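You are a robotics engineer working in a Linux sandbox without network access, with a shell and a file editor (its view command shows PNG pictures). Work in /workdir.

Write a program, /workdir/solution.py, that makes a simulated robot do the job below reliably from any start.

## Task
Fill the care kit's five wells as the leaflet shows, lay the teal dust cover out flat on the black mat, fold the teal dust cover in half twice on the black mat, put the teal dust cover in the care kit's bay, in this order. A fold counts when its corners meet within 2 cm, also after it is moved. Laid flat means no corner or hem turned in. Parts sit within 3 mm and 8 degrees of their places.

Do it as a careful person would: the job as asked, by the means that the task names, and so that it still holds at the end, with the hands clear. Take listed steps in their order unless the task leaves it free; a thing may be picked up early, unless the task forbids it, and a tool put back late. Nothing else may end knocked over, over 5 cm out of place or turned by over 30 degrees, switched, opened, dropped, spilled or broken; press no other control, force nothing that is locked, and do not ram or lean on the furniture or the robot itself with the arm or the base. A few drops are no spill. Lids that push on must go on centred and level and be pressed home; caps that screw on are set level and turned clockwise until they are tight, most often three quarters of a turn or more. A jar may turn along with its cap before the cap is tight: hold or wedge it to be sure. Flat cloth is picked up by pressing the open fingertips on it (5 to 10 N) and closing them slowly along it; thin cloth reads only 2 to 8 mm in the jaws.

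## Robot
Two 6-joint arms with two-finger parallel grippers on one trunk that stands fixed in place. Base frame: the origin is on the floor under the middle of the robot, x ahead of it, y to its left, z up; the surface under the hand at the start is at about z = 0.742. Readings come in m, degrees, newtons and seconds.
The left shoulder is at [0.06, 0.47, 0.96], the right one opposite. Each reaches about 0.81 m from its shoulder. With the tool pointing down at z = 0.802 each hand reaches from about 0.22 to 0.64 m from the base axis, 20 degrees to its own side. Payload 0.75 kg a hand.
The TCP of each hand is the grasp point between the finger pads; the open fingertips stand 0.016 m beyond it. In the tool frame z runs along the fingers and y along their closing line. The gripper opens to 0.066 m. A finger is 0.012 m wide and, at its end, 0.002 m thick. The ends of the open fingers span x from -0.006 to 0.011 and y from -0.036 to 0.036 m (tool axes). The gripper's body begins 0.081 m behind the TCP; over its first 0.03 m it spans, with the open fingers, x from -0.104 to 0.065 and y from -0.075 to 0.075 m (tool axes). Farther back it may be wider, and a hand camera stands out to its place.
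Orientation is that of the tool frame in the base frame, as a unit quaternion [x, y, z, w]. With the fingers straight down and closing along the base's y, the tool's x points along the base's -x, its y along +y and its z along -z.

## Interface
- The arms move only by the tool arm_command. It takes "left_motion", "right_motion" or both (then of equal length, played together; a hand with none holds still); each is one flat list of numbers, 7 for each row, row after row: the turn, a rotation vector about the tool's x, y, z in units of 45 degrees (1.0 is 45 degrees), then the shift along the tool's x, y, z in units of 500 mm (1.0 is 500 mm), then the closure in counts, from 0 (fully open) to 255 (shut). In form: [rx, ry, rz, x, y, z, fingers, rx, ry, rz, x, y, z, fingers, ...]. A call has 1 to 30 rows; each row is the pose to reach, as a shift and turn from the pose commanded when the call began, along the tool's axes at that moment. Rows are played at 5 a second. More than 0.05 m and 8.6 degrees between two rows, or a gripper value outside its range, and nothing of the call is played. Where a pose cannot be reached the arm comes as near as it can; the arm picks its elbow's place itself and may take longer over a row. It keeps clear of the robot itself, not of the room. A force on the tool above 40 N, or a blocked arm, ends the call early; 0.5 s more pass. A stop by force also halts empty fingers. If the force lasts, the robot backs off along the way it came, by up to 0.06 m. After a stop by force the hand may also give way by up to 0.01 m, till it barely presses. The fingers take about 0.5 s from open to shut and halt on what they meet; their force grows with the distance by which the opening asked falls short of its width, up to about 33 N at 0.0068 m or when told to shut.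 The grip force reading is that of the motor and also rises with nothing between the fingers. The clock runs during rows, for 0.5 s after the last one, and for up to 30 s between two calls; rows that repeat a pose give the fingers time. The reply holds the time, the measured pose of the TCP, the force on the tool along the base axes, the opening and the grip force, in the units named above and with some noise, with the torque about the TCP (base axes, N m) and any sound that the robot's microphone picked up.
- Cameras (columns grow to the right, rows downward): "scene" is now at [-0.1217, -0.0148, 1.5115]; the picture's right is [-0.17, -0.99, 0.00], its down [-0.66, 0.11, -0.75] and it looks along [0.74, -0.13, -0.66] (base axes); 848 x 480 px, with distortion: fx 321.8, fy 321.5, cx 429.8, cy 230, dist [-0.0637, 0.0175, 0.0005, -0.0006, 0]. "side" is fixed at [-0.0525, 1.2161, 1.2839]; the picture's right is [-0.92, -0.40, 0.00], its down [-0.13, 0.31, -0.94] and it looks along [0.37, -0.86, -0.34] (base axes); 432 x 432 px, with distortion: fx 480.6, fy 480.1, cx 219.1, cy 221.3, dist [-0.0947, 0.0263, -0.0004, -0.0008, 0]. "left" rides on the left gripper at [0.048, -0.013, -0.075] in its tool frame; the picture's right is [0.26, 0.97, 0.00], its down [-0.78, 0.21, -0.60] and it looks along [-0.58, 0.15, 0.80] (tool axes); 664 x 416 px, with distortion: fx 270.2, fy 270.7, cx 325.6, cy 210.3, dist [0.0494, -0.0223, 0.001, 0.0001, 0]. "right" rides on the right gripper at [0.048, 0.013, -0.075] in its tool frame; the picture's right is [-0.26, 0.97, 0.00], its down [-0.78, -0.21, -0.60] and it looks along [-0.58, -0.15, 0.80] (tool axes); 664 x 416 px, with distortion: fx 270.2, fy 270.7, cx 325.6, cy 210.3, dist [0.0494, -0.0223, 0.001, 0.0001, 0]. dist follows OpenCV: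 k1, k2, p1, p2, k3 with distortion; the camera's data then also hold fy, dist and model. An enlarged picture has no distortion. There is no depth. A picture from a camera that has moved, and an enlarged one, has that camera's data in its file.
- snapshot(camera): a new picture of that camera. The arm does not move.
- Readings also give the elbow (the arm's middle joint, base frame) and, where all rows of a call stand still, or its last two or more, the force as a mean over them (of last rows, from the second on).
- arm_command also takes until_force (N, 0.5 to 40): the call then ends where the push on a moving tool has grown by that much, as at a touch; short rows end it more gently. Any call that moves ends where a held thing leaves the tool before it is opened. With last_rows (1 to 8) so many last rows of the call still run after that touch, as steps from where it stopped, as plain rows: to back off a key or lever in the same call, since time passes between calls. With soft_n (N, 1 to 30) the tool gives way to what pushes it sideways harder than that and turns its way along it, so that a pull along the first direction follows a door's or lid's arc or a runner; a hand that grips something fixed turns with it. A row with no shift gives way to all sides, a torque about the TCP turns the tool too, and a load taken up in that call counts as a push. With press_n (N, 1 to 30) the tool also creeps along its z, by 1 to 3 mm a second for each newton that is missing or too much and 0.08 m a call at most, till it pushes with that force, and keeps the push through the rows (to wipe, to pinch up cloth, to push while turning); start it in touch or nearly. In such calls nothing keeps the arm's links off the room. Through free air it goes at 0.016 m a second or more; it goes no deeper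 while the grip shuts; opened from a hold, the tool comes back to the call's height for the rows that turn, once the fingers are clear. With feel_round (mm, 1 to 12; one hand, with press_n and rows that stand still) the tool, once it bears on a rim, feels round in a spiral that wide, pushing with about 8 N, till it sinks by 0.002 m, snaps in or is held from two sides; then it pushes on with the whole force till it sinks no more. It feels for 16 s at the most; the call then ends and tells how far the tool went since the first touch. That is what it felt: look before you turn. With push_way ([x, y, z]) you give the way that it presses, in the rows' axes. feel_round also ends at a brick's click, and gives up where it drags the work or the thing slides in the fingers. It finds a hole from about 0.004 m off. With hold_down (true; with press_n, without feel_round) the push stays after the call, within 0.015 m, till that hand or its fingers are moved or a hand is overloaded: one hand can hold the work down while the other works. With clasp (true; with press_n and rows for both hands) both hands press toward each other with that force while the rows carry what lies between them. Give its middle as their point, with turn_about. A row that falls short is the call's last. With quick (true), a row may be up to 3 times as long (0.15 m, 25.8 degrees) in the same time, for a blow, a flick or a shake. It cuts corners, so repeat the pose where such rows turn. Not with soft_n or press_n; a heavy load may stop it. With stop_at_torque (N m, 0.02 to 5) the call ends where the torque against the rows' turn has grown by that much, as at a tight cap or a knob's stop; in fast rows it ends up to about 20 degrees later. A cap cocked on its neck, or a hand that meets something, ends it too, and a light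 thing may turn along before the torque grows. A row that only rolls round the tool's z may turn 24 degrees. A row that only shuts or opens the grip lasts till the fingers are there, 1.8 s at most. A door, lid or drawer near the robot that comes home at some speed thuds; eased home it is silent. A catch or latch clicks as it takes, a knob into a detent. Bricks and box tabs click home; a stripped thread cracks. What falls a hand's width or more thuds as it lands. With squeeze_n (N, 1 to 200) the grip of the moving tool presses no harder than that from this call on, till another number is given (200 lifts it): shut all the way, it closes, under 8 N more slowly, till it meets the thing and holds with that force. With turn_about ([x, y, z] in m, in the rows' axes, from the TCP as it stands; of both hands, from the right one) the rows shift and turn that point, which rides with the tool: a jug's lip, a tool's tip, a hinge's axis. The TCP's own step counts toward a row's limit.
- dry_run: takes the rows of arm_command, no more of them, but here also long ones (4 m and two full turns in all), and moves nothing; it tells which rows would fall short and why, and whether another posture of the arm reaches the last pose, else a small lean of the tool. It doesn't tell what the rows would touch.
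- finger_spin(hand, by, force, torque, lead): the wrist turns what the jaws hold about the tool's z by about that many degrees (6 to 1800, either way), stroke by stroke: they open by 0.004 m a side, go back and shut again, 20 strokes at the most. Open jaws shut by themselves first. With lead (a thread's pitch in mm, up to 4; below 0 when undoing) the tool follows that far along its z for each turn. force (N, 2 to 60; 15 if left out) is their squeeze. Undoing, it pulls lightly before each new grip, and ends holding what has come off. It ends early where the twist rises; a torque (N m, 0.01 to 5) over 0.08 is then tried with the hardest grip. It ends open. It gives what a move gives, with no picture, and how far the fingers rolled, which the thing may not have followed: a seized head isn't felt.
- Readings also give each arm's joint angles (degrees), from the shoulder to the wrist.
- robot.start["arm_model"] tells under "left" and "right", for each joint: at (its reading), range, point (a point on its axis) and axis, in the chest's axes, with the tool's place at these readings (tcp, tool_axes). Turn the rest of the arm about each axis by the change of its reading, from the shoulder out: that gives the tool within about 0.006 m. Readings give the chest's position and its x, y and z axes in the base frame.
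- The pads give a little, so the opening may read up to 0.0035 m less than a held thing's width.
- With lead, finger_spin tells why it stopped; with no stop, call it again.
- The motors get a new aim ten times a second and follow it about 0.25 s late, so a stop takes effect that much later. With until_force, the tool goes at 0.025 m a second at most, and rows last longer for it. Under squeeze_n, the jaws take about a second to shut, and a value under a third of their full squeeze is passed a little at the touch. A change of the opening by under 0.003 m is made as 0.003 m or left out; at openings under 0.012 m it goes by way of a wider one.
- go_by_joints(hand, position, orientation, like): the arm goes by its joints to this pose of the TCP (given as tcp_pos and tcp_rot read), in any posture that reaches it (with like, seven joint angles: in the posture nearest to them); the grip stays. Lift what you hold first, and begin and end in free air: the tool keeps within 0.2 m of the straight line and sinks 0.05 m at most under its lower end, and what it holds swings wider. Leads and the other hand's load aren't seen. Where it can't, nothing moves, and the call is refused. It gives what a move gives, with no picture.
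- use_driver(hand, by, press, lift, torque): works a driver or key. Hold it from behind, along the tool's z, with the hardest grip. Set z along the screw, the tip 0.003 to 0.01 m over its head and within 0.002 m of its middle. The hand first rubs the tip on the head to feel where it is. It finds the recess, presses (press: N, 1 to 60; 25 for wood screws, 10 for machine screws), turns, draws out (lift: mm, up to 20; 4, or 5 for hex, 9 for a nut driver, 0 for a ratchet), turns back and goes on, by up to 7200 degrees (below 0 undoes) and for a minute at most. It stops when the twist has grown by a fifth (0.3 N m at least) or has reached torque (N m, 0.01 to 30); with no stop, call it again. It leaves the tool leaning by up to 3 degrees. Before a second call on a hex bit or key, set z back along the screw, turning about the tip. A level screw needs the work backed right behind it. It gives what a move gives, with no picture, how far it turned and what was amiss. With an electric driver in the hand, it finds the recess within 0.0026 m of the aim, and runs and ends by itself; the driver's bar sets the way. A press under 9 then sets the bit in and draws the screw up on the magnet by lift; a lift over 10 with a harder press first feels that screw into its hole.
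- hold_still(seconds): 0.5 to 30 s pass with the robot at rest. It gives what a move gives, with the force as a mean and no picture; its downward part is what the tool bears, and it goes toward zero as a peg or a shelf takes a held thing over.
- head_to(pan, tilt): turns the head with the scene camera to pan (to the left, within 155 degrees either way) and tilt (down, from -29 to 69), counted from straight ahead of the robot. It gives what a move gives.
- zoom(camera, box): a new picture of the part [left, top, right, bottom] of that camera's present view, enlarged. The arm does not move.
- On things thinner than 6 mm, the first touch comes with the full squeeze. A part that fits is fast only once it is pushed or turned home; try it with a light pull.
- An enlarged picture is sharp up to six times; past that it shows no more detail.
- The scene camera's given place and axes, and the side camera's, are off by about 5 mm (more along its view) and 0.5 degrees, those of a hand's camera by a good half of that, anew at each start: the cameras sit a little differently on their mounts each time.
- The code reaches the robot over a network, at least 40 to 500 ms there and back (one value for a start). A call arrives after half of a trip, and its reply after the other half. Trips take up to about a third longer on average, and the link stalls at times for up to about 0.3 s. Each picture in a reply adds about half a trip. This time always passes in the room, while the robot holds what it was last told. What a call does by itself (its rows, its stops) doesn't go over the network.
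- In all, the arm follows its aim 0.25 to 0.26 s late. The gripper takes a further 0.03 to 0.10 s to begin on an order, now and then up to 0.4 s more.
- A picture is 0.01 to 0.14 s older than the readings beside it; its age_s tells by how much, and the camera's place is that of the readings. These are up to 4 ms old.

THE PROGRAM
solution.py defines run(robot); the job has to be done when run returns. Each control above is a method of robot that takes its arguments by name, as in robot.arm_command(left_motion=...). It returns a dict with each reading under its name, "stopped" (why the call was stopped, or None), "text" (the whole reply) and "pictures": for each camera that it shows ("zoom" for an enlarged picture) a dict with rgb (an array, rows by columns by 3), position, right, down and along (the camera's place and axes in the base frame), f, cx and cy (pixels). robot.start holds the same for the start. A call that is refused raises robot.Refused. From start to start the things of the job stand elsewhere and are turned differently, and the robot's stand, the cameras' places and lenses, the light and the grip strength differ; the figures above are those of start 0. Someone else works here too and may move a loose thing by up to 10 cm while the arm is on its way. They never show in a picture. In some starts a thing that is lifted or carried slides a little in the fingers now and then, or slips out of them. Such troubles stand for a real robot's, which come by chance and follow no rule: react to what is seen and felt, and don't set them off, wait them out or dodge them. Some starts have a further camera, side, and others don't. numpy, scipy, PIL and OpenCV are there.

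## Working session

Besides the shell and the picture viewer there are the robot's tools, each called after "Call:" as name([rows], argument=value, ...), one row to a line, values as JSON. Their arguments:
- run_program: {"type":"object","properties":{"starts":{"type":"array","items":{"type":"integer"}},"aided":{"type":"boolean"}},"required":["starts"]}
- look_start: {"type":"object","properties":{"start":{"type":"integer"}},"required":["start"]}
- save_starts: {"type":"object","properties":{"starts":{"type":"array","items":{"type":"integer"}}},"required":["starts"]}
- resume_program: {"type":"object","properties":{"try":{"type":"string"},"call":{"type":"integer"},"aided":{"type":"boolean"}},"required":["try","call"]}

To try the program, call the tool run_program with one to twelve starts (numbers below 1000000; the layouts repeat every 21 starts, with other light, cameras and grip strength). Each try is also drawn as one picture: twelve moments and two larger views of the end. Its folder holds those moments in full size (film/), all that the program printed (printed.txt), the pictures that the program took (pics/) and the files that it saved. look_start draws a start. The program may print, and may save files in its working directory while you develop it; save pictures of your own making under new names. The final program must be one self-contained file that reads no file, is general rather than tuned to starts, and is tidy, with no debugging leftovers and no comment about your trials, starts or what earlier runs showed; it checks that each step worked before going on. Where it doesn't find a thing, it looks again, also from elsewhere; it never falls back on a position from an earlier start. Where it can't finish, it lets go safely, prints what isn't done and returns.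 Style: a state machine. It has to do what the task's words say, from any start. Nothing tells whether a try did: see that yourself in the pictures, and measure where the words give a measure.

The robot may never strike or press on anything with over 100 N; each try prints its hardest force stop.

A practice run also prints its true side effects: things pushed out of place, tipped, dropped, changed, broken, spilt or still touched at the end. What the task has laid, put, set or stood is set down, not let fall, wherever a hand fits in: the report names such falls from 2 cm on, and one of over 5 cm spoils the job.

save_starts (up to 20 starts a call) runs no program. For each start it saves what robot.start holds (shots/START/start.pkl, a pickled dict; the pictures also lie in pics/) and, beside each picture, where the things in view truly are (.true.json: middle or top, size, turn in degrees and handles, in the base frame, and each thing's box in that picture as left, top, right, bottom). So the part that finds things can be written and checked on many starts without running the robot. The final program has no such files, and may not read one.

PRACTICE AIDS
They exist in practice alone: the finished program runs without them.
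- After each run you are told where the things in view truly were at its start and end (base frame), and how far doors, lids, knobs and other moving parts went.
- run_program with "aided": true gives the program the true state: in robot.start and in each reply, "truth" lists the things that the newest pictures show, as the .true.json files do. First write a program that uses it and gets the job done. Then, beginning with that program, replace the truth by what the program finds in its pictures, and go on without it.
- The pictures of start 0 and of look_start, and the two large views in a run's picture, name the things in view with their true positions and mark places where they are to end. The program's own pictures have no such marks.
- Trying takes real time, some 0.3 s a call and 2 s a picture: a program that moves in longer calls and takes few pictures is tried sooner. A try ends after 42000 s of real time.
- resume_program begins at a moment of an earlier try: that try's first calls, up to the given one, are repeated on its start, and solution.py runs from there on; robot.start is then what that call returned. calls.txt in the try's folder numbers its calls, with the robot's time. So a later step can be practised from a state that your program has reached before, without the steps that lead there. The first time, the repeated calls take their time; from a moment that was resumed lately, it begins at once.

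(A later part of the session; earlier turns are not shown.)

```bash
cd /workdir
cd dev; cat p7_pinch.py; cat p7_moves.py
```

```text
# ---------------------------------------------------------------- handling the cloth

STIFFNESS = np.array([340.0, 340.0, 340.0, 100.0, 100.0, 100.0])  # N m a radian, for each joint
PRESS = 7.0
LAYER = 0.002
DECK = Block((0.0, 0.0), 0.895, half=(0.157, 0.8))  # the robot's own


class Slip(Trouble):
    """What a hand held has left it."""


class Pinch:
    """Where and how a hand pinches cloth.

    layers counts the cloth under the finger on the tool's -y and +y side; still is the side (-1 or 1) whose
    finger stays put while the other sweeps, or 0 if both move.
    """

    def __init__(self, point, azimuth, tilt, opening, layers, still=0, cost=0.0):
        self.point, self.azimuth, self.tilt, self.opening = np.array(point[:2], float), azimuth, tilt, opening
        self.layers, self.still, self.cost = layers, still, cost
        self.bank = 0.0

    def pose(self, rise=0.0, opening=None):
        """The tool's pose once the jaws have closed to this opening."""
        opening = max(self.opening if opening is None else opening, 2 * LAYER * max(*self.layers, 1))
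        low, high = (max(LAYER * count - 0.001, 0.0006) for count in self.layers)
        bank = float(np.clip((high - low) / opening, -0.12, 0.12))
        centre = self.point + self.still * way(self.azimuth + 90) * (self.opening - opening) / 2
        level = (low + high) / 2 + self.still * (high - low - bank * opening) / 2
        level += 0.005 * abs(math.sin(math.radians(self.tilt)))
        return tip_pose(at(centre, MAT_Z + level + rise), attitude(self.azimuth, self.tilt, math.degrees(bank) + self.bank))

    def shut(self):
        """Where the fingers meet."""
        return self.point + self.still * way(self.azimuth + 90) * self.opening / 2


def azimuth_of(axes):
    return heading(axes[:, 1]) - 90


def upright(arm, tip, azimuth):
    """The pose with the fingers' ends at tip, as upright as the reach and as near the azimuth as the wrist allows."""
    bearing = arm.bearing(tip)
    return leaned(arm, np.asarray(tip, float), attitude(bearing + np.clip(wrap(azimuth - bearing), -120, 120)))


def pinch_options(arm, point, jaw_way, opening, layers, still, blocks, cost=0.0):
    """The ways, best first, in which the arm can pinch with jaws that close along jaw_way."""
    options = []
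    for flip in (1, -1):
        azimuth = jaw_way - 90 * flip
        swing = wrap(azimuth - arm.bearing(point))
        for tilt in (-40, -34, -28, -20, -10, 0, 10, 20, 28, 34, 40) if abs(swing) < 165 else ():
            plan = Pinch(point, azimuth, tilt, opening, layers[::flip], still * flip)
            stretch = [arm.stretch(*plan.pose(0.0, width)) for width in (opening, 0.0)]
            plan.cost = cost + (tilt / 25) ** 2 + (swing / 80) ** 2 + max(0, max(stretch) - 0.57) * 80
            if min(stretch) > 0.24 and max(stretch) < 0.588:
                options.append(plan)
    for plan in sorted(options, key=lambda plan: plan.cost):
        if hand_gap(plan.pose(), opening, blocks) > 0.005:
            q = arm.posture(*plan.pose())
            if q is not None and abs(q[5]) < 2.88 and q[4] > 0.3 and forearm_gap(arm, q, blocks) > 0.01:
                yield plan


def plan_pinch(arm, outline, spot, jaw_way, blocks, weight, facing):
    """The best way for this arm to pinch the cloth at the spot, with jaws closing about along jaw_way; or None.

    If facing is a point, the hand's azimuth has to be toward it.
    """
    plans = []
    for off in sorted(range(-60, 61, 10), key=abs):
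        cost = weight * (off / 20) ** 2
        if all(cost < plan.cost for plan in plans):
            point, opening = outline.bite(spot, jaw_way + off, 0.056)
            layers = (outline.inside(point + np.outer([-1, 1], way(jaw_way + off)) * opening / 2) > 0).astype(int)
            options = pinch_options(arm, point, jaw_way + off, opening, layers, layers[1] - layers[0], blocks, cost)
            plans += itertools.islice((plan for plan in options
                                       if facing is None or way(plan.azimuth) @ unit(facing[:2] - spot) > -0.1), 1)
    return min(plans, key=lambda plan: plan.cost, default=None)


def plan_tip_pinch(arm, outline, tip, blocks, facing=None):
    """A pinch astride a pointed tip, or across the edge of a blunt one."""
    pointed = tip.angle < 118
    spot = tip.point + tip.inward * (0.022 if tip.angle < 85 else 0.016)
    return plan_pinch(arm, outline, spot, heading(tip.inward) + 90 * pointed, blocks, 1.0 if pointed else 0.3, facing)


def holds(arm):
    return arm.grip > 250 and arm.opening > 0.0003


def pressing(arm, q, force, opening):
    """The row that holds the fingertips at this posture and presses them down; it leads the joints past their friction."""
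    pos, _, points, ways = arm.chain(q)
    levers, (sag, trail) = Arm.jacobian(pos, points, ways)[2], arm.play(q)
    return np.r_[q - sag - force * levers / STIFFNESS - trail * np.clip(levers / 0.15, -1, 1) * np.clip(force, 0, 1), counts(opening)]


def pinch(rig, plans, blocks, tries=1):
    """Presses the open fingertips down, closes them slowly and lifts a little; returns the hands that hold cloth."""
    travel(rig, {name: plan.pose(0.035) for name, plan in plans.items()}, blocks,
           {name: plan.opening for name, plan in plans.items()})
    empty = dict(plans)
    for left in reversed(range(tries)):
        touch_down(rig, empty)
        gather(rig, empty)
        lift_pinch(rig, empty)
        empty = {name: plan for name, plan in empty.items() if not holds(rig[name])}
        if not empty or not left:
            break
        hook("note", "pinch again", list(empty))
        for name, plan in empty.items():
            plan.opening = min(plan.opening + 0.005, 0.064)
            rig.jaws([name], plan.opening)
    return [name for name in plans if name not in empty]


def touch_down(rig, plans, force=PRESS):
    """Lowers the open fingertips onto the cloth and presses them down."""
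    hook("hover", rig, plans)
    postures = rig.trace({name: [plan.pose()] for name, plan in plans.items()}, 0.035, 36)
    rig.send({name: rig.aims(name, postures[name]) + [pressing(rig[name], postures[name][-1], force, plan.opening)]
              for name, plan in plans.items()})
    hook("down", rig, plans)


def level_off(rig, plans):
    """Touches the cloth with one finger and then the other, and banks each hand so that both will bear on it alike."""
    heights = {name: [] for name in plans}
    for bank in (2.5, -2.5):
        for plan in plans.values():
            plan.bank = bank
        rig.move({name: [plan.pose(0.006)] for name, plan in plans.items()}, 0.05)
        touch_down(rig, plans)
        for name in plans:
            heights[name].append(rig[name].tip[2] - np.sign(bank) * rig[name].pose[1][2, 1] * rig[name].opening / 2)
    for name, plan in plans.items():
        plan.bank = float(np.clip(math.degrees((heights[name][1] - heights[name][0]) / plan.opening), -2, 2))
        hook("note", "level", name, round(plan.bank, 2), (np.array(heights[name]) - MAT_Z) * 1e3)
    rig.move({name: [plan.pose(0.006)] for name, plan in plans.items()}, 0.05)


def draw_back(rig, plans, shifts):
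    """Moves the pressing fingertips, and the top layer with them, by these shifts."""
    starts = {name: rig[name].tip[:2] for name in shifts}
    for _ in range(4):
        tracks = {}
        for name, shift in shifts.items():
            arm, plan = rig[name], plans[name]
            left = length(shift) - (arm.tip[:2] - starts[name]) @ unit(shift)
            for _ in range(3 if left > 0.001 else 0):
                plan.point = plan.point + unit(shift) * left / 3
                tracks.setdefault(name, []).append(pressing(arm, arm.nearest(*plan.pose(), arm.q), 0.6 * PRESS, plan.opening))
        if not tracks:
            return
        rig.send(tracks)


def gather(rig, plans, force=PRESS):
    """Closes the pressing fingertips slowly."""
    tracks = {name: [] for name in plans}
    for name, plan in plans.items():
        q = rig[name].q
        for share in np.linspace(1, 0, 17)[1:]:
            q = rig[name].nearest(*plan.pose(0.0, share * plan.opening), q)
            tracks[name].append(pressing(rig[name], q, force * (0.4 + 0.5 * share), share * plan.opening))
    done = 0
    for least in range(1, 16, 2):
        if rig.send({name: track[done:] for name, track in tracks.items()}):
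            break
        done = max(least, min(int(np.interp(-rig[name].opening, [-plan.opening, 0], [-1, 15])) for name, plan in plans.items()))
    hook("shut", rig, plans)


def lift_pinch(rig, plans, rise=0.035):
    rig.jaws(plans, 0.0)
    for _ in range(3):
        if rig.move({name: [plan.pose(rise, 0.0)] for name, plan in plans.items()}, speed=0.05, opening=0.0):
            break
    hook("lift", rig, plans)


def carry_along(rig, postures, holders=None):
    """Moves hands, of which these or all hold something, and goes on after a stop as long as they still hold it."""
    for _ in range(4):
        arrived = rig.follow(postures)
        if not all(holds(rig[name]) for name in holders or postures):
            raise Slip("the load slipped out of the fingers")
        if arrived:
            return
        done = int(np.argmin(sum(length(np.array(track) - rig[name].q) for name, track in postures.items())))
        postures = {name: [rig[name].q] + track[min(done + 1, len(track) - 1):] for name, track in postures.items()}
    raise Trouble(f"the hand keeps being stopped: {rig.stopped}")


def carry(rig, paths, speed=0.13):
    carry_along(rig, rig.trace(paths, speed, 36))


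def held_path(rig, pinches, steps):
    """Poses that carry what these pinches hold, taut and as one piece, through steps of (place, rise, turn)."""
    middle, paths = np.mean([plan.point for plan in pinches.values()], 0), {}
    for name, plan in pinches.items():
        arm, (pos, axes), paths[name] = rig[name], plan.pose(0.0, 0.0), []
        offset = plan.point - middle + 0.0013 * unit(plan.point - middle)
        for place, rise, turn in steps:
            tip = at(place, (pos + axes @ TIP)[2] + rise) + rot(UP * math.radians(turn)) @ at(offset, 0.0)
            swing = wrap(plan.azimuth - arm.bearing(plan.point)) + turn + arm.bearing(plan.point) - arm.bearing(tip)
            twist = np.clip(swing, -155, 155) - swing
            paths[name].append(leaned(arm, tip, rot(UP * math.radians(turn + twist)) @ axes, 0.585))
    return paths


def let_go(rig, aways, opening=0.03):
    """Opens the jaws, each toward the given direction while its other finger stays put, and lifts them clear."""
    starts = {}
    for name, away in aways.items():
        axes = rig[name].pose[1]
        shift = axes[:, 1] * float(np.clip(3 * (at(away, 0.0) @ axes[:, 1]), -1, 1)) * opening / 2
        starts[name] = rig[name].tip + at(shift, max(shift[2], 0.0) + 0.001), axes
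    rig.move({name: [leaned(rig[name], tip, axes, 0.588)] for name, (tip, axes) in starts.items()}, 0.02, opening=opening)
    rig.move({name: [leaned(rig[name], tip + at(aways[name] * out, up), axes, 0.588) for out, up in ((0.004, 0.025), (0.01, 0.06))]
              for name, (tip, axes) in starts.items()}, speed=0.08, opening=opening)


def flat_axes(side, direction, dip, roll=0.0):
    """Tool axes for a flat grip from the left or the right: one finger above the other, pointing down by dip."""
    return attitude(side * direction, 90 - dip) @ rot([0, 0, -side * math.radians(90 + roll)])


def draw_out(rig, names, opening=0.018):
    """Opens leaning jaws above their lower fingers, and draws them back from the cloth."""
    paths = {}
    for name in names:
        tip, axes = rig[name].tip, rig[name].pose[1]
        tip = tip + axes[:, 1] * np.clip(3 * axes[2, 1], -1, 1) * opening / 2
        paths[name] = [leaned(rig[name], tip - back * axes[:, 2], axes, 0.588) for back in (0.0, 0.07)]
    rig.move({name: path[:1] for name, path in paths.items()}, 0.02, opening=opening)
    rig.move({name: path[1:] for name, path in paths.items()}, 0.06)


def pointing_in(arm, tip, dip, roll):
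    """The pose at tip in which the fingers point across to the other side, as far as the reach allows."""
    for direction in range(-90, -44, 2):
        axes = flat_axes(SIDE[arm.name], direction, dip, roll)
        if arm.stretch(*tip_pose(tip, axes)) < 0.58:
            break
    return leaned(arm, np.asarray(tip), axes, 0.582)

# ---------------------------------------------------------------- handling the containers

SQUEEZE = 24.0

# the hand, how high on the item and how deep it grips, its axes there and at the goal, the goal, and whether that is a well
Move = collections.namedtuple("Move", "name height depth take put goal packs")


def swing_onto(start, end):
    """The shortest turn that takes one direction onto another."""
    normal = cross(start, end)
    return rot(unit(normal) * math.atan2(length(normal), start @ end))


def stands(place):
    return place.axis[2] > 0.8


def grip_pose(place, axes, height, depth):
    """The pose in which the fingers reach so deep past the item's axis, at this height on it."""
    return tip_pose(place.foot + height * place.axis + depth * axes[:, 2], axes)


def best_grip(arm, place, tilt, height, depth, opening, blocks):
    """The best axes for a hand that is tilted so far against the item's axis: (cost, axes) or None."""
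    options, frame = [], swing_onto(UP, place.axis)
    for azimuth in heading(place.axis) + np.arange(0, 360, 15):
        axes = frame @ attitude(azimuth, tilt)
        pose = grip_pose(place, axes, height, depth)
        swing, stretch = wrap(azimuth_of(axes) - arm.bearing(pose[0])), arm.stretch(*pose)
        if axes[2, 2] < -0.55 and abs(axes[2, 1]) < 0.2 and abs(swing) < 140 and 0.24 < stretch < 0.583:
            gap = hand_gap(pose, opening, blocks)
            if gap > 0.003:
                view = least_gap(blocks, np.linspace(place.foot, pose[0] + axes @ CAMERA_PLACE + 0.03 * UP, 12))
                cost = (8 * (1 + axes[2, 2]) + (swing / 90) ** 2 + 60 * max(stretch - 0.565, 0)
                        + 200 * max(0.016 - gap, 0) + 150 * np.clip(0.012 - view, 0, 0.02))
                options.append((cost, axes, pose))
    for cost, axes, pose in sorted(options, key=lambda option: option[0]):
        q = arm.posture(*pose)
        if q is not None and abs(q[5]) < 2.6 and q[4] > 0.3 and forearm_gap(arm, q, blocks) > 0.01:
            return cost, axes
    return None


def clear_opening(item, packs=False):
    return min(2 * item.radius + (0.009 if packs else 0.022), FULL_OPENING)


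def plan_move(arms, item, place, goal, blocks, packs=False):
    """The best way for one of these arms to take the item from its place to the goal; or None."""
    if stands(place):
        tilts, height, depth = range(0, 30 if packs else 50, 10), item.grip, 0.007
    else:
        tilts = (-45, 45, -36, 36, -54, 54) if stands(goal) else (-90, 90, -70, 70, -55, 55)
        height, depth = item.height / 2, min(item.radius - 0.004, 0.01)
    moves = []
    for arm, tilt in itertools.product(arms, tilts):
        take = best_grip(arm, place, tilt, height, depth, clear_opening(item), blocks)
        put = take and best_grip(arm, goal, tilt, height, depth, clear_opening(item, packs), blocks)
        if put:
            moves.append((take[0] + put[0], Move(arm.name, height, depth, take[1], put[1], goal, packs)))
    return min(moves, key=lambda move: move[0])[1] if moves else None


def grips(arm, item):
    return abs(arm.opening - 2 * item.radius + 0.001) < 0.006


class Load:
    """An item in a hand: its place in the tool's frame, and how its near side looks from the hand camera."""

    def __init__(self, arm, item, place, camera):
        self.arm, self.item = arm, item
        pos, axes = arm.pose
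        self.foot, self.axis = (place.foot - pos) @ axes * [1, 0, 1], unit(place.axis @ axes * [1, 0, 1])
        self.facing = unit(cross(cross(self.axis, CAMERA_PLACE - self.foot), self.axis))
        self.marks = self.markings(camera, self.foot, self.axis, self.facing)

    @property
    def place(self):
        pos, axes = self.arm.pose
        return Place(pos + axes @ self.foot, axes @ self.axis)

    @property
    def points(self):
        return hull_points(self.item, Place(self.foot, self.axis))

    def held(self):
        return grips(self.arm, self.item)

    def pose_for(self, place, axes):
        """The tool's pose, with axes near these, that brings the item to this place."""
        axes = swing_onto(axes @ self.axis, place.axis) @ axes
        return place.foot - axes @ self.foot, axes

    def markings(self, camera, feet, axis, facing):
        """The changes of shade along lines up the item's near side, for each of these places of its foot."""
        pos, axes = self.arm.pose
        angles = np.radians(np.linspace(-50, 50, 15))[:, None, None]
        lines = (self.item.radius * (np.cos(angles) * facing + np.sin(angles) * cross(axis, facing))
                 + np.outer(np.arange(0.003, self.item.rings[-1][0] + 0.004, 0.001), axis))
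        shades = sample(np.log(camera.rgb.min(2) + 20.0), camera.pixel(pos + (feet[..., None, None, :] + lines) @ axes.T), 0.0)
        changes = np.tanh(8 * ndimage.gaussian_filter1d(shades, 1.0, order=1, mode="nearest"))
        return unit(changes.reshape(*feet.shape[:-1], -1))

    def review(self, camera):
        """Finds out from the hand's picture how the item has slid in the fingers; True if it has swung in them."""
        options, slides, pivot = [], np.arange(-0.024, 0.0241, 0.0005), TIP - [0.0, 0.0, 0.007]
        for swing in (degrees for degrees in range(-45, 46) if not 0 < abs(degrees) < 5):
            turn = rot([0.0, math.radians(swing), 0.0])
            feet = pivot + (self.foot - pivot + np.outer(slides, self.axis)) @ turn.T
            match = self.markings(camera, feet, turn @ self.axis, turn @ self.facing) @ self.marks - 3 * abs(slides)
            options.append((match.max() - 0.12 * bool(swing), feet[match.argmax()], turn, swing))
        match, foot, turn, swing = max(options, key=lambda option: option[0])
        hook("review", self, match, foot, swing)
        if match > 0.4:
            self.foot, self.axis, self.facing = foot, turn @ self.axis, turn @ self.facing
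        return match > 0.4 and swing != 0
```

```bash
cd /workdir/dev; cat p8b_spread.py; cat p7_stroke.py; sed -n 1,110p p8a_items.py
```

```text
    # ------------------------------------------------------------ spreading the cloth

    def see_cloth(self, tag):
        for grow in ((0.04, 0.08), (0.2, 0.45)):
            camera = self.rig.enlarge(at(self.mat.place((MAT_HALF + grow) * [[-1, -1], [1, -1], [1, 1], [-1, 1]]), MAT_Z))
            self.cloth = find_cloth(camera)
            hook("see", self, camera, tag)
            if self.cloth is not None and (self.holder or not self.cloth.cut_off):
                break
        if self.cloth is None:
            raise Trouble("the dust cover is not in sight")
        return self.cloth

    def lies_flat(self, cloth, slack):
        """True if the silhouette is the whole rectangle, on the mat and with corners no blunter than the slack."""
        if cloth.area < 0.985 * CLOTH.prod():
            return False
        corners, tips = cloth.hem_corners(), cloth.corners()
        sides = length(corners - np.roll(corners, -1, 0)) - np.tile(CLOTH, 2)
        blunt = ((corners - tips) * unit(corners - cloth.centre)).sum(1)
        print("flat?", round(cloth.area / CLOTH.prod(), 3), sides.round(3), blunt.round(3), abs(self.mat.local(tips)).max(0).round(3))
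        return sides.min() > -0.025 and blunt.max() < slack and (abs(self.mat.local(tips)) < MAT_HALF).all()

    def inspect(self):
        self.holder = None
        self.park()
        cloth = self.see_cloth("inspect")
        if self.lies_flat(cloth, 0.0115 if self.ironed else 0.022):
            return "fold_once" if self.ironed else "smooth"
        self.ironed = False
        self.rounds += 1
        hems = cloth.long_hems()
        print("hems", [round(hem[0], 2) for hem in hems])
        for doubt, *tips in hems:
            pinches = doubt < min(1.5, hems[0][0] + 0.12) and self.lays < 5 and self.plan_pair(cloth, tips)
            if pinches:
                self.lays += 1
                if not self.take(pinches):
                    return "inspect"
                self.span = HEM_SPAN
                return "lay_out"
        self.lays = 0
        return "pick_up"

    def plan_pair(self, cloth, tips):
        """Pinches for the left and the right hand at these two tips, or None."""
        pinches = {}
        for name, tip, other in zip(HANDS, tips, tips[::-1]):
            pinches[name] = plan_tip_pinch(self.rig[name], cloth, tip, self.blocks, other.point)
        if None in pinches.values():
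            return None
        gap = between_hands(*(plan.pose() for plan in pinches.values()))
        return pinches if gap > 0.02 else None

    def take(self, pinches, tries=1):
        """Pinches the cloth; unless every hand gets hold of it, they all put it down again."""
        if len(pinch(self.rig, pinches, self.blocks, tries)) == len(pinches):
            self.missed = []
            return True
        print("a pinch missed the dust cover")
        self.missed += [plan.point for plan in pinches.values()]
        self.put_down(pinches)
        return False

    def put_down(self, names):
        rig = self.rig
        held = [name for name in names if holds(rig[name])]
        if held:
            rig.move({name: [leaned(rig[name], at(rig[name].tip, MAT_Z + 0.012), rig[name].pose[1], 0.585)] for name in held}, 0.1)
        let_go(rig, dict.fromkeys(names, np.zeros(2)))

    def pick_up(self):
        """Takes the tip that looks most like a corner."""
        cloth, options = self.cloth, []
        for tip, name in itertools.product(cloth.tips, HANDS):
            plan = plan_tip_pinch(self.rig[name], cloth, tip, self.blocks)
            if plan:
                missed = sum(length(point - plan.point) < 0.03 for point in self.missed)
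                options.append((max(tip.angle, 100) / 20 + 10 * tip.clutter + 0.3 * plan.cost + missed, name, plan))
        if not options:
            raise Trouble("no hand can pinch the dust cover where it lies")
        _, name, plan = min(options, key=lambda option: option[0])
        if not self.take({name: plan}):
            return "inspect"
        self.holder = name
        return "trail"

    def trail(self):
        """Lets the cloth hang from one hand and trails it over the mat: what hung lowest is a corner."""
        rig, name = self.rig, self.holder
        arm, side, middle = rig[name], SIDE[name], self.mat.centre
        spot, direction = np.array([middle[0] - 0.1, np.clip(-0.11 * side, middle[1] - 0.17, middle[1] + 0.17)]), way(72 * side)
        azimuth, tip = azimuth_of(arm.pose[1]), arm.tip
        place = arm.shoulder[:2] + way(arm.bearing(tip)) * np.clip(length(tip[:2] - arm.shoulder[:2]), 0.36, 0.66)
        carry(rig, {name: [upright(arm, at((tip[:2] + place) / 2, max(tip[2], 0.88)), azimuth), upright(arm, at(place, 1.03), azimuth),
                           upright(arm, at((place + spot) / 2, 1.16), azimuth), upright(arm, at(spot, 1.27), arm.bearing(spot))]}, 0.18)
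        rig.wait(1.0)
        carry(rig, {name: [upright(arm, at(spot + direction * out, z), arm.bearing(spot))
                           for out, z in ((0.1, 1.2), (0.22, 1.09), (0.33, 0.99), (0.44, 0.95))]})
        self.direction = direction
        return "take_tail"

    def tail_of(self, cloth):
        tip = min(cloth.tips, key=lambda tip: tip.point @ self.direction)
        outermost = cloth.points[np.argmin(cloth.points @ self.direction)]
        return tip if (tip.point - outermost) @ self.direction < 0.015 else cloth.tip_at(outermost)

    def take_tail(self):
        """The other hand takes the end that trailed last; if it cannot, that end is to be picked up afresh."""
        rig, other = self.rig, OTHER[self.holder]
        for _ in range(3):
            cloth = self.see_cloth("tail")
            tail = self.tail_of(cloth)
            print("tail", tail, "reach", length(at(tail.point, MAT_Z) - rig[self.holder].tip))
            plan = plan_tip_pinch(rig[other], cloth, tail, self.blocks, rig[self.holder].tip)
            if plan is None or between_hands(plan.pose(), rig[self.holder].pose) < 0.03:
                break
            if pinch(rig, {other: plan}, self.blocks):
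                self.span = DIAGONAL_SPAN
                return "lay_out"
            let_go(rig, {other: -self.direction})
            self.park([other])
        self.heap(tail.point + 0.28 * self.direction)
        return "inspect"

    def heap(self, place):
        """Sets what the holding hand has down on the mat."""
        name, self.holder = self.holder, None
        arm = self.rig[name]
        place = self.mat.place(np.clip(self.mat.local(place), 0.07 - MAT_HALF, MAT_HALF - 0.07))
        carry(self.rig, {name: [upright(arm, at(place, MAT_Z + 0.04), azimuth_of(arm.pose[1]))]}, 0.16)
        let_go(self.rig, {name: np.zeros(2)}, 0.04)

    def carry_pair(self, steps, speed=0.13):
        """Both hands, pointing toward each other, through steps of (x, y, z, distance between them, dip)."""
        carry(self.rig, {name: [pointing_in(self.rig[name], [x, y + SIDE[name] * apart / 2, z], dip, -90)
                                for x, y, z, apart, dip in steps] for name in HANDS}, speed)

    def lay_out(self):
        """Draws the cloth taut between the hands, lets it down before the table, and trails it over the edge onto the mat.

        Held by a long hem, it lands flat; held by opposite corners, it lands with a long hem on top.
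        """
        rig, (x, y) = self.rig, self.mat.centre + [np.interp(self.mat.centre[1], [-0.18, -0.1], [-0.012, 0]), self.span / 2 - 0.206]
        left, right = (rig[name].tip for name in HANDS)
        middle, apart = (left + right) / 2, min(length(left - right), self.span - 0.01)
        self.carry_pair([(middle[0] / 2 + 0.19, (middle[1] + y) / 2, 0.99, apart, 75), (x - 0.13, y, 1.1, apart, 65),
                         (x - 0.21, y, 1.1, apart, 62)])
        while apart < self.span:
            apart = min(apart + 0.02, self.span)
            self.carry_pair([(x - 0.21, y, 1.1, apart, 62)], 0.05)
            reached = length(rig["left"].tip - rig["right"].tip)
            print("   stretch", round(apart, 3), round(reached, 4), rig["left"].force, rig["right"].force)
            if reached < apart - 0.006:
                apart = reached - 0.005
                break
        self.carry_pair([(x - 0.275, y, 1.08, apart, 62), (x - 0.275, y, 1.01, apart, 62)])
        hook("hung", self)
        short = 0.0 if self.span == HEM_SPAN else 0.04
        self.carry_pair([(x + ahead - short * share, y, z, apart, dip) for ahead, z, dip, share in (
            (-0.18, 0.95, 60, 0.15), (-0.08, 0.865, 60, 0.4), (0.02, 0.8, 60, 0.7), (0.07, 0.77, 58, 0.9),
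            (0.097, 0.757, 58, 1), (0.106, 0.752, 58, 1))], 0.11)
        hook("laid", self)
        draw_out(rig, HANDS)
        return "inspect"

    def smooth(self):
        """Strokes out the four corners, which curl where they were pinched."""
        corners, self.ironed = self.cloth.hem_corners(), True
        for pair in (corners[1:3], corners[[0, 3]]):
            iron(self.rig, {name: plan_stroke(self.rig, name, corner, unit(np.sign(corner - self.cloth.centre) * [1.2, 1.0]),
                                              0.052, 1, self.blocks) for name, corner in zip(HANDS, pair)}, self.blocks)
        return "inspect"



class Stroke:
    """One finger pins the layers down, by bite inside a corner, while the other sweeps along the way out to its tip."""

    def __init__(self, arm, corner, out, bite, layers, steepest, still, tilt):
        self.arm, self.corner, self.out, self.bite = arm, corner, out, bite
        self.steepest, self.still, self.tilt = math.radians(steepest), still, tilt
        self.pin, self.pile = corner - bite * out, min(LAYER * layers, 0.007)
        self.azimuth, self.widest = heading(out) + 90 * still, min(bite + 0.011, 0.062)

    def pose(self, opening, sweeping=0.0, rise=0.0):
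        """The pose at this opening, with the sweeping finger so high above the mat, or as near to that as it comes."""
        bank = float(np.clip(math.atan2(self.pile - sweeping, max(opening, 0.004)), -self.steepest, self.steepest))
        height = self.pile - opening * math.sin(bank) / 2 + 0.002 * abs(math.sin(bank))
        height += 0.005 * abs(math.sin(math.radians(self.tilt))) + rise
        return tip_pose(at(self.pin + self.out * opening * math.cos(bank) / 2, MAT_Z + height),
                        attitude(self.azimuth, self.tilt, self.still * math.degrees(bank)))


def plan_stroke(rig, name, corner, out, bite, layers, blocks, onward=None):
    """The best stroke for this hand at the corner; onward gives the poses that it must then be able to go through."""
    arm, options, bank = rig[name], [], min(6 * layers, 24)
    for off, share, still, tilt in itertools.product(range(-32, 33, 8), (1, 0.75, 0.5), (1, -1), range(-48, 49, 4)):
        stroke = Stroke(arm, corner, way(heading(out) + off), bite, layers, share * bank, still, tilt)
        swing = wrap(stroke.azimuth - arm.bearing(corner))
        if abs(swing) < 165 and arm.stretch(*stroke.pose(0.0)) < 0.588:
            poses = [stroke.pose(opening) for opening in (stroke.widest, 0.015, 0.0)]
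            stretch = max(arm.stretch(*pose) for pose in poses)
            cost = (off / 14) ** 2 + 4 * (1 - share) + (tilt / 25) ** 2 + (swing / 80) ** 2 + 80 * max(stretch - 0.57, 0)
            options += [(cost, stroke, poses)] * bool(stretch < 0.588)
    for bend, (_, stroke, poses) in itertools.product((0.5, 0.3), sorted(options, key=lambda option: option[0])):
        if any(hand_gap(pose, opening, blocks) < 0.004 or least_gap([DECK], pose[0] + BODY_POINTS @ pose[1].T) < 0.02
               for pose, opening in zip(poses, (stroke.widest, 0.015, 0.0))):
            continue
        postures = [arm.posture(*pose) for pose in poses]
        if all(q is not None and abs(q[5]) < 2.88 and q[4] > bend and forearm_gap(arm, q, blocks) > 0.01 for q in postures):
            try:
                if onward is not None:
                    rig.trace({name: onward(stroke)}, 0.2, 60, {name: postures[-1]})
                return stroke
            except Trouble:
                continue
    raise Trouble(f"the {name} hand cannot work at the corner at {np.round(corner, 3)}")


def play_strokes(rig, strokes, keys):
    """Takes the hands through keys of (rows to get there, share of the widest opening, the sweeping finger's
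    height over the pinning one or None for on the mat, height of both, force)."""
    tracks, shares = {}, []
    for name, stroke in strokes.items():
        arm, postures = rig[name], [rig[name].q]
        marks = np.array([(share, 0.0 if over is None else stroke.pile + over, *rest) for _, share, over, *rest in keys])
        steps = np.vstack([np.linspace(a, b, key[0] + 1)[1:] for a, b, key in zip(marks, marks[1:], keys[1:])])
        for share, sweeping, rise, _ in steps:
            q = arm.solve(*stroke.pose(share * stroke.widest, sweeping, rise), postures[-1])
            postures.append(postures[-1] if q is None else q)
        tracks[name], shares = rig.aims(name, postures), steps[:, 0]
        for row, q, (share, _, _, force) in zip(tracks[name], postures[1:], steps):
            pos, _, points, ways = arm.chain(q)
            row[:6] -= force * Arm.jacobian(pos, points, ways)[2] / STIFFNESS
            row[6] = counts(share * stroke.widest)
    done = 0
    while done < len(shares) and not rig.send({name: track[done:] for name, track in tracks.items()}):
        reached = np.mean([rig[name].opening / stroke.widest for name, stroke in strokes.items()])
        done = max(done + 3, int(np.argmin(abs(shares - reached))))


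def iron(rig, strokes, blocks):
    """Pins the cloth with shut fingers and opens them, so that one strokes the corner out flat."""
    travel(rig, {name: stroke.pose(0.0, stroke.pile, 0.04) for name, stroke in strokes.items()}, blocks, 0.0, 0.8)
    play_strokes(rig, strokes, [(0, 0, 0, 0.04, 0), (5, 0, 0, 0, 0), (1, 0, 0, 0, PRESS)])
    play_strokes(rig, strokes, [(0, 0, 0, 0, PRESS), (3, 0.3, 0.003, 0, PRESS), (7, 1, 0.003, 0, PRESS)])
    rig.move({name: [stroke.pose(stroke.widest, stroke.pile, 0.045)] for name, stroke in strokes.items()}, 0.08)
    hook("stroke", rig, strokes, "ironed")

# ---------------------------------------------------------------- the job

STRIP_TURN = 12.0  # the strip lies so far off the y axis that both hands reach its middle
CREASE_AT, PACKET_FROM = np.array([0.48, 0.1]), np.array([0.275, -0.025])
INSET, CREASE_INSET, HEM_INSET, HEM_TILT, BARING = 0.026, 0.015, 0.0045, 34, 0.0068
HEM_PRESS = 10.0
HEM_OPENING, SPINE_OPENING, FOUR_LAYERS, BAY_LEAN = 0.064, 0.036, 0.0029, 20
STAGGER, DRAW_INSET, DRAW_APART, DRAW_OPENING, CREASE_OPENING = -0.001, 0.055, 0.11, 0.03, 0.05
BEFORE_TABLE = 0.222
# Laying down cloth that hangs: the share of the way, and the hands' height as a share of its length.
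DRAPE = (0.0, 0.82), (0.16, 0.72), (0.37, 0.54), (0.6, 0.33), (0.8, 0.14), (0.92, 0.065), (1.0, 0.045)
# Trailing the packet into the bay: places to the left of the bay's middle, and the hand's heights there.
INTO_BAY = (-0.09, -0.084, -0.066, -0.03, 0.17, 0.3), (0.013, 0.03, 0.053, 0.075, 0.075, 0.035)
SPINE_IN_BAY, TRAIL = np.array([-0.01, -0.09]), 0.18


class Job:
    def __init__(self, robot):
        self.rig = Rig(robot)
        self.mat = None
        self.blocks = []
        self.holder = None
        self.lays = self.rounds = 0
        self.span = None
        self.cloth = None
        self.missed = []
        self.kit, self.leaflet, self.heap_block = None, [], []
        self.places, self.packed, self.tries = {}, set(), collections.Counter()
        self.number = self.move = self.load = self.direction = None
        self.far = self.tail = self.spine = None
        self.ironed = False

    def rest_pose(self, name):
        arm = self.rig[name]
        bearing = SIDE[name] * 30
        return at(arm.shoulder[:2] + 0.28 * way(bearing), 1.06), attitude(bearing)

    def survey(self):
        rig = self.rig
        for name in HANDS:
            rig.jump(name, rig[name].posture(*self.rest_pose(name)))
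        for pan, tilt in ((0, 48), (-15, 44), (15, 44), (0, 56)):
            rig.turn_head(pan, tilt)
            mat = find_mat(rig.look("scene"))
            if mat is None:
                continue
            camera = rig.enlarge(at(mat.outline(0.04), MAT_Z))
            fitted = fit_head(camera, mat)
            if fitted is not None:
                true, self.mat = fitted
                rig.head_turn, rig.head_shift = camera.axes.T @ true.axes, (true.pos - camera.pos) @ camera.axes
                rig.head = rig.head.placed(true.axes, true.pos)
                return "calibrate"
        raise Trouble("the black mat is not in sight")

    def calibrate(self):
        rig = self.rig
        for name in HANDS:
            arm, cameras = rig[name], []
            for attempt in range(3):
                for q, _ in lookouts(arm, self.mat, 10 if attempt == 0 else 6, attempt):
                    rig.jump(name, q)
                    cameras.append(rig.look(name))
                misfit = fit_arm(arm, self.mat, cameras)
                if misfit < 0.5:
                    break
            else:
                raise Trouble(f"the {name} arm could not be calibrated")
            print(f"{name} arm calibrated to {misfit:.2f} px")
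            rig.jump(name, arm.posture(*self.rest_pose(name)))
        return "next_item"

    def resting(self, names):
        """The rest poses of those of these hands that are elsewhere."""
        return {name: self.rest_pose(name) for name in names if length(self.rig[name].pose[0] - self.rest_pose(name)[0]) > 0.04}

    def park(self, names=HANDS):
        if self.resting(names):
            travel(self.rig, self.resting(names), self.blocks)

    # ------------------------------------------------------------ filling the wells

    def on_table(self, point):
        x, y = self.mat.local(point)
        return -0.24 < x < 0.42 and abs(y) < 0.7 and all(block.aside(np.asarray(point)) > 0 for block in self.leaflet)

    def base_at(self, point):
        """The height of what would bear a thing here; None off the table."""
        if not self.on_table(point):
            return None
        if self.kit.block.aside(point) < 0:
            return FLOOR_Z if (point[:2] - self.kit.centre) @ self.kit.axes[0] > 0.035 else WELL_Z + 0.002
        return MAT_Z if (abs(self.mat.local(point)) < MAT_HALF).all() else TABLE_Z

    def around(self, number):
        """All that stands on the table, but for this item and the case."""
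        return self.leaflet + self.heap_block + [block_of(ITEMS[k], place) for k, place in self.places.items() if k != number]

    def screens(self, kit):
        return [hull_points(ITEMS[k], kit.seat(k), WELL_Z - FLOOR_Z + 0.004) for k in self.packed]

    def see_half(self, side):
        corners = self.mat.place([[x, side * y] for x in (-0.24, 0.27) for y in (-0.1, 0.66)])
        return self.rig.enlarge(np.vstack([at(corners, TABLE_Z), at(corners, TABLE_Z + 0.08)]))

    def see_kit(self):
        """Finds the case; returns the picture that shows it."""
        for side in (-1, 1, -1):
            camera = self.see_half(side)
```

```bash
cd /workdir/dev; cat hooksm.py; cat exp56.py; cat view.py; cat t2.py; ls ../runs | tail -14; ls ../runs/119_start4 | head -50
```

```text
_hook=hook
def hook(*a):
    try: hook1(*a)
    except Trouble as e: print('hook',e)
    except Exception:
        import traceback; print(traceback.format_exc())
def seen(job): return job.rig.robot.thing('cover') is not None
def four(job):
    """near-left(top), far-left(bottom), near-right, far-right"""
    return mine(job)[job.order]
def I(a): return (np.asarray(a)*1e3).round().astype(int).tolist()
def ws(job): return [round(job.rig[h].opening*1e3,1) for h in (job.far,OTHER[job.far])]
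def ctx(job): return dict(far=getattr(job,'far',None),mat=(job.mat.centre,job.mat.turn),C=four(job) if seen(job) and hasattr(job,'order') else None)
def around(p,dx,dy,zs): return np.array([[p[0]+a,p[1]+b,z] for a in(-dx,dx) for b in(-dy,dy) for z in zs])
def ridge_frame(job):
    rig=job.rig
    if job.second:
        H,O=rig[OTHER[job.far]].tip,rig[job.far].tip; e=unit((H-O)[:2]); return H,e,-normal_of(e)
    L,R=rig['left'].tip,rig['right'].tip; e=unit((L-R)[:2]); return (L+R)/2,e,-normal_of(e)
def hook1(kind,*a):
    job=JOB; rig=job.rig
    if kind=='flat':
        C=mine(job); job.order=[int(np.argmax(C[:,:2]@v)) for v in ((-1,1),(1,1),(-1,-1),(1,-1))]; job.second=False; C=four(job)
        print('F flat z',I(C[:,2]-MAT_Z),'sides',I(length(C[[0,2,0,1]]-C[[1,3,2,3]])))
    elif kind in('ridge','pairs'):
        tag=a[1]+('2' if job.second and a[1][-1]!='2' else ''); m=(rig['left'].tip+rig['right'].tip)/2
        if tag=='ridge': keep(job,rig.enlarge(around(m,.17,.25,(MAT_Z,m[2]))),tag,**ctx(job))
        elif tag in('half','hanging'): return
        elif tag=='laid': rig.look('scene')
        elif tag=='hanging2': keep(job,rig.enlarge(around(m,.04,.13,(m[2]+.02,m[2]-.25))),tag,**ctx(job))
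        elif tag=='laid2': rig.look('scene')
        else:
            keep(job,rig.enlarge(around(m,.12,.25,(MAT_Z,m[2]))),tag,**ctx(job))
        o,e,n=ridge_frame(job); C=four(job)
        print('F %-8s'%tag,'ridge-wise',I((C[:,:2]-o[:2])@e),'cross',I((C[:,:2]-o[:2])@n),'z',I(C[:,2]-MAT_Z),ws(job))
    elif kind=='strip':
        _,along,out,P=a; job.second=True; C=four(job); job.frame=(P[1],out,along)
        print('F strip    out',I((C[:,:2]-P[1])@out),'along',I((C[:,:2]-P[1])@along),'z',I(C[:,2]-MAT_Z),'width',I((P[1]-P[0])@out),'skew',I((P[1]-P[0])@along),P[0].round(3))
    elif kind=='bared':
        o,out,along=job.frame; keep(job,a[1],'bared',**ctx(job)); C=four(job)
        print('F bared    out',I((C[:,:2]-o)@out),'along',I((C[:,:2]-o)@along),'bare',I(list(a[2].values())))
    elif kind=='spine':
        if a[1]=='down': keep(job,rig.look('right'),'spine')
        else: print('F spine    w %.1f'%(rig['right'].opening*1e3),'tip',I(rig['right'].tip-at(job.spine.point,MAT_Z)))
    elif kind=='undrawn':
        o,out,along=job.frame; keep(job,rig.enlarge(around(o-.06*out,.1,.22,(MAT_Z,))),'undrawn',**ctx(job)); C=four(job)
        print('F undrawn  out',I((C[:,:2]-o)@out),'along',I((C[:,:2]-o)@along))
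    elif kind=='tent':
        P=a[1]; h=OTHER[job.far]; o,out,along=job.frame
        keep(job,rig.enlarge(around(o-.06*out,.09,.08,(MAT_Z,MAT_Z+.02))),'tent',**ctx(job)); C=four(job)
        print('F tent     out',I((C[:,:2]-o)@out),'along',I((C[:,:2]-o)@along),ws(job))
    elif kind in('hover','down','shut','lift','astride','opened','over'):
        _,P=a
        if getattr(job,'second',0):
            for h,p in P.items():
                tag=kind+('O' if h==job.far else 'H'); (h!=job.far and kind in('down','shut') and p.opening>.06 and abs(p.bank)<2.4) and keep(job,rig.look(h),tag,**ctx(job))
                if kind!='hover': print('   ',tag,'off',I(rig[h].pose[0]-p.pose(.035*(kind=='lift'),None if kind=='down' else 0)[0]),'w %.1f'%(rig[h].opening*1e3),lean(rig,h))
    elif kind=='stack':
        tag=a[1]; job.second=False
        if tag=='laid': keep(job,rig.look('right'),'laid')
        if tag in('handed','mat'): m=at(job.spine.point-.09*way(job.spine_way()),MAT_Z); keep(job,rig.enlarge(around(m,.15,.15,(MAT_Z,))),tag,**ctx(job))
        C=four(job); c=C.mean(0); gap=length(C[:,None]-C[None]).max(); plan=length(C[:,None,:2]-C[None,:,:2]).max()
        e=way(job.spine_way() if tag not in('laid','bay') else -90); R=C-at(c,MAT_Z); R=np.c_[R[:,:2]@e,R[:,:2]@normal_of(e),R[:,2]]
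        print('F %-8s'%tag,I(R),'GAP %.0f plan %.0f top %.0f'%(gap*1e3,plan*1e3,(rig.robot.thing('cover')['top_z']-MAT_Z)*1e3),'' if tag not in('laid','bay') else 'from bay %s'%I(c[:2]-job.kit.bay))
        if gap<.08 and tag in('mat','bay'): keep(job,rig.enlarge(around(c,.06,.09,(MAT_Z,))),'stack'+tag,**ctx(job))
    elif kind=='stroke':
        _,S,tag=a
        for n,s in S.items():
            if tag=='down': print('  STROKE',n,s.corner,'out %.0f az %.0f tilt %d steep %.0f'%(heading(s.out),s.azimuth,s.tilt,np.degrees(s.steepest)))
            if tag in('over','down'): keep(job,rig.look(n),'scoop'+tag)
            if tag=='shut': keep(job,rig.look(n),'scoop'); print('    shut tip',I(rig[n].tip-at(s.pin,MAT_Z)),'w %.1f'%(rig[n].opening*1e3))
    elif kind=='see':
        _,cam,tag=a; keep(job,cam,tag,**ctx(job)); print('SEE',tag,rig.robot.n,corners_txt(rig.robot),'area',job.cloth and round(job.cloth.area,4))
        if tag in('packet','strip'): print('   rect',job.cloth.rectangle())
        if tag=='inspect': job.second=False
    else: _hook(kind,*a)
_flat=Job.lies_flat
Job.lies_flat=lambda self,cloth,slack: cloth.area>.975*CLOTH.prod() and (_flat(self,cloth,.022) or self.ironed)
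def run(robot):
    global JOB,HEM_PRESS,HEM_OPENING
    spy,job,rig=quick_setup(robot); JOB=job; PICS.clear()
    V=((7,.064),(11,.064),(11,.056))
    k=variant('r119'); job.blocks=dev_blocks(job); clear_items(job); limit=spy.t+620; state='inspect'; job.tail=job.mat.centre
    while spy.t<limit and state:
        HEM_PRESS,HEM_OPENING=V[k%3]; print('F CYCLE',V[k%3]); k+=1
        if drive(job,state,limit,('fold_once',))!='fold_once': return
        state=drive(job,'fold_once',limit+300,('recover','inspect'))
        job.second=False
        if state!='inspect': state='unfold' if state is None else 'leave_cloth'
import sys,pickle,glob,re,numpy as np,cv2
def load(run):
    L=[]
    with open(f'/workdir/runs/{run}/log.pkl','rb') as f:
        while True:
            try: L.append(pickle.load(f))
            except EOFError: return L
def sheet(ims,n,w,out='a.png'):
    T=[]
    for tag,im in ims:
        h=int(w*482/848); s=min(w/im.shape[1],h/im.shape[0]); r=cv2.resize(im,None,fx=s,fy=s,interpolation=cv2.INTER_AREA); c=np.zeros((h,w,3),np.uint8); c[:r.shape[0],:r.shape[1]]=r[:h,:w]
        cv2.putText(c,tag,(3,13),0,.45,(255,0,0),1); T.append(c)
    while len(T)%n: T.append(T[0]*0)
    cv2.imwrite('/workdir/pics/'+out,np.vstack([np.hstack(T[i:i+n]) for i in range(0,len(T),n)])[...,::-1])
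if __name__=='__main__':
    pat,n,w=sys.argv[1],int(sys.argv[2]),int(sys.argv[3]); ims=[]
    for run in sys.argv[4:]:
        for e in load(run):
            if re.search(pat,e['tag']): ims.append((f"{run.split('start')[1]}:{e['n']} {e['tag']}",e.get('drawn',e['rgb'])))
    sheet(ims,n,w); print(len(ims))
from mock47 import *
import view
ims=[]
for run in sys.argv[1:]:
  for e in view.load(run):
    if e['tag'] not in('downH',): continue
    cam=Camera.__new__(Camera); cam.__dict__.update(e); h=OTHER[e['far']]; p,R,w=e['poses'][h]; tip=p+R@TIP
    a=unit(R[:2,1]); o=-unit(R[:2,2]); 
    u,v=np.meshgrid(np.arange(-.05,.05,.000125),np.arange(.02,-.03,-.000125))
    P=at(tip[:2]+u[...,None]*a+v[...,None]*o,MAT_Z+.002); px=cam.pixel(P).astype(np.float32)
    im=cv2.remap(cam.rgb,px[...,0],px[...,1],cv2.INTER_CUBIC); im=np.clip(im*1.5,0,255).astype(np.uint8)
    for k in range(-20,21,5):
        y=int((.02-k*.001)/.000125); cv2.line(im,(380,y),(420,y),(255,0,0),1); cv2.putText(im,str(k),(425,y+4),0,.4,(255,0,0))
    ims.append((run,im))
view.sheet(ims,2,800)
117_start4
118_start4
119_start0
119_start1
119_start10
119_start11
119_start12
119_start13
119_start2
119_start3
119_start4
119_start5
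119_start7
119_start8
calls.txt
ckpt_100.pkl
ckpt_104.pkl
ckpt_137.pkl
ckpt_156.pkl
ckpt_16.pkl
ckpt_17.pkl
ckpt_173.pkl
ckpt_181.pkl
ckpt_184.pkl
ckpt_188.pkl
ckpt_190.pkl
ckpt_195.pkl
ckpt_198.pkl
ckpt_202.pkl
ckpt_204.pkl
ckpt_209.pkl
ckpt_212.pkl
ckpt_218.pkl
ckpt_229.pkl
ckpt_231.pkl
ckpt_236.pkl
ckpt_239.pkl
ckpt_24.pkl
ckpt_245.pkl
ckpt_256.pkl
ckpt_27.pkl
ckpt_33.pkl
ckpt_44.pkl
ckpt_51.pkl
ckpt_59.pkl
ckpt_66.pkl
ckpt_73.pkl
ckpt_75.pkl
ckpt_83.pkl
ckpt_86.pkl
film
film.png
joints.pkl
log.pkl
out.txt
pics
printed.txt
solution.py
```

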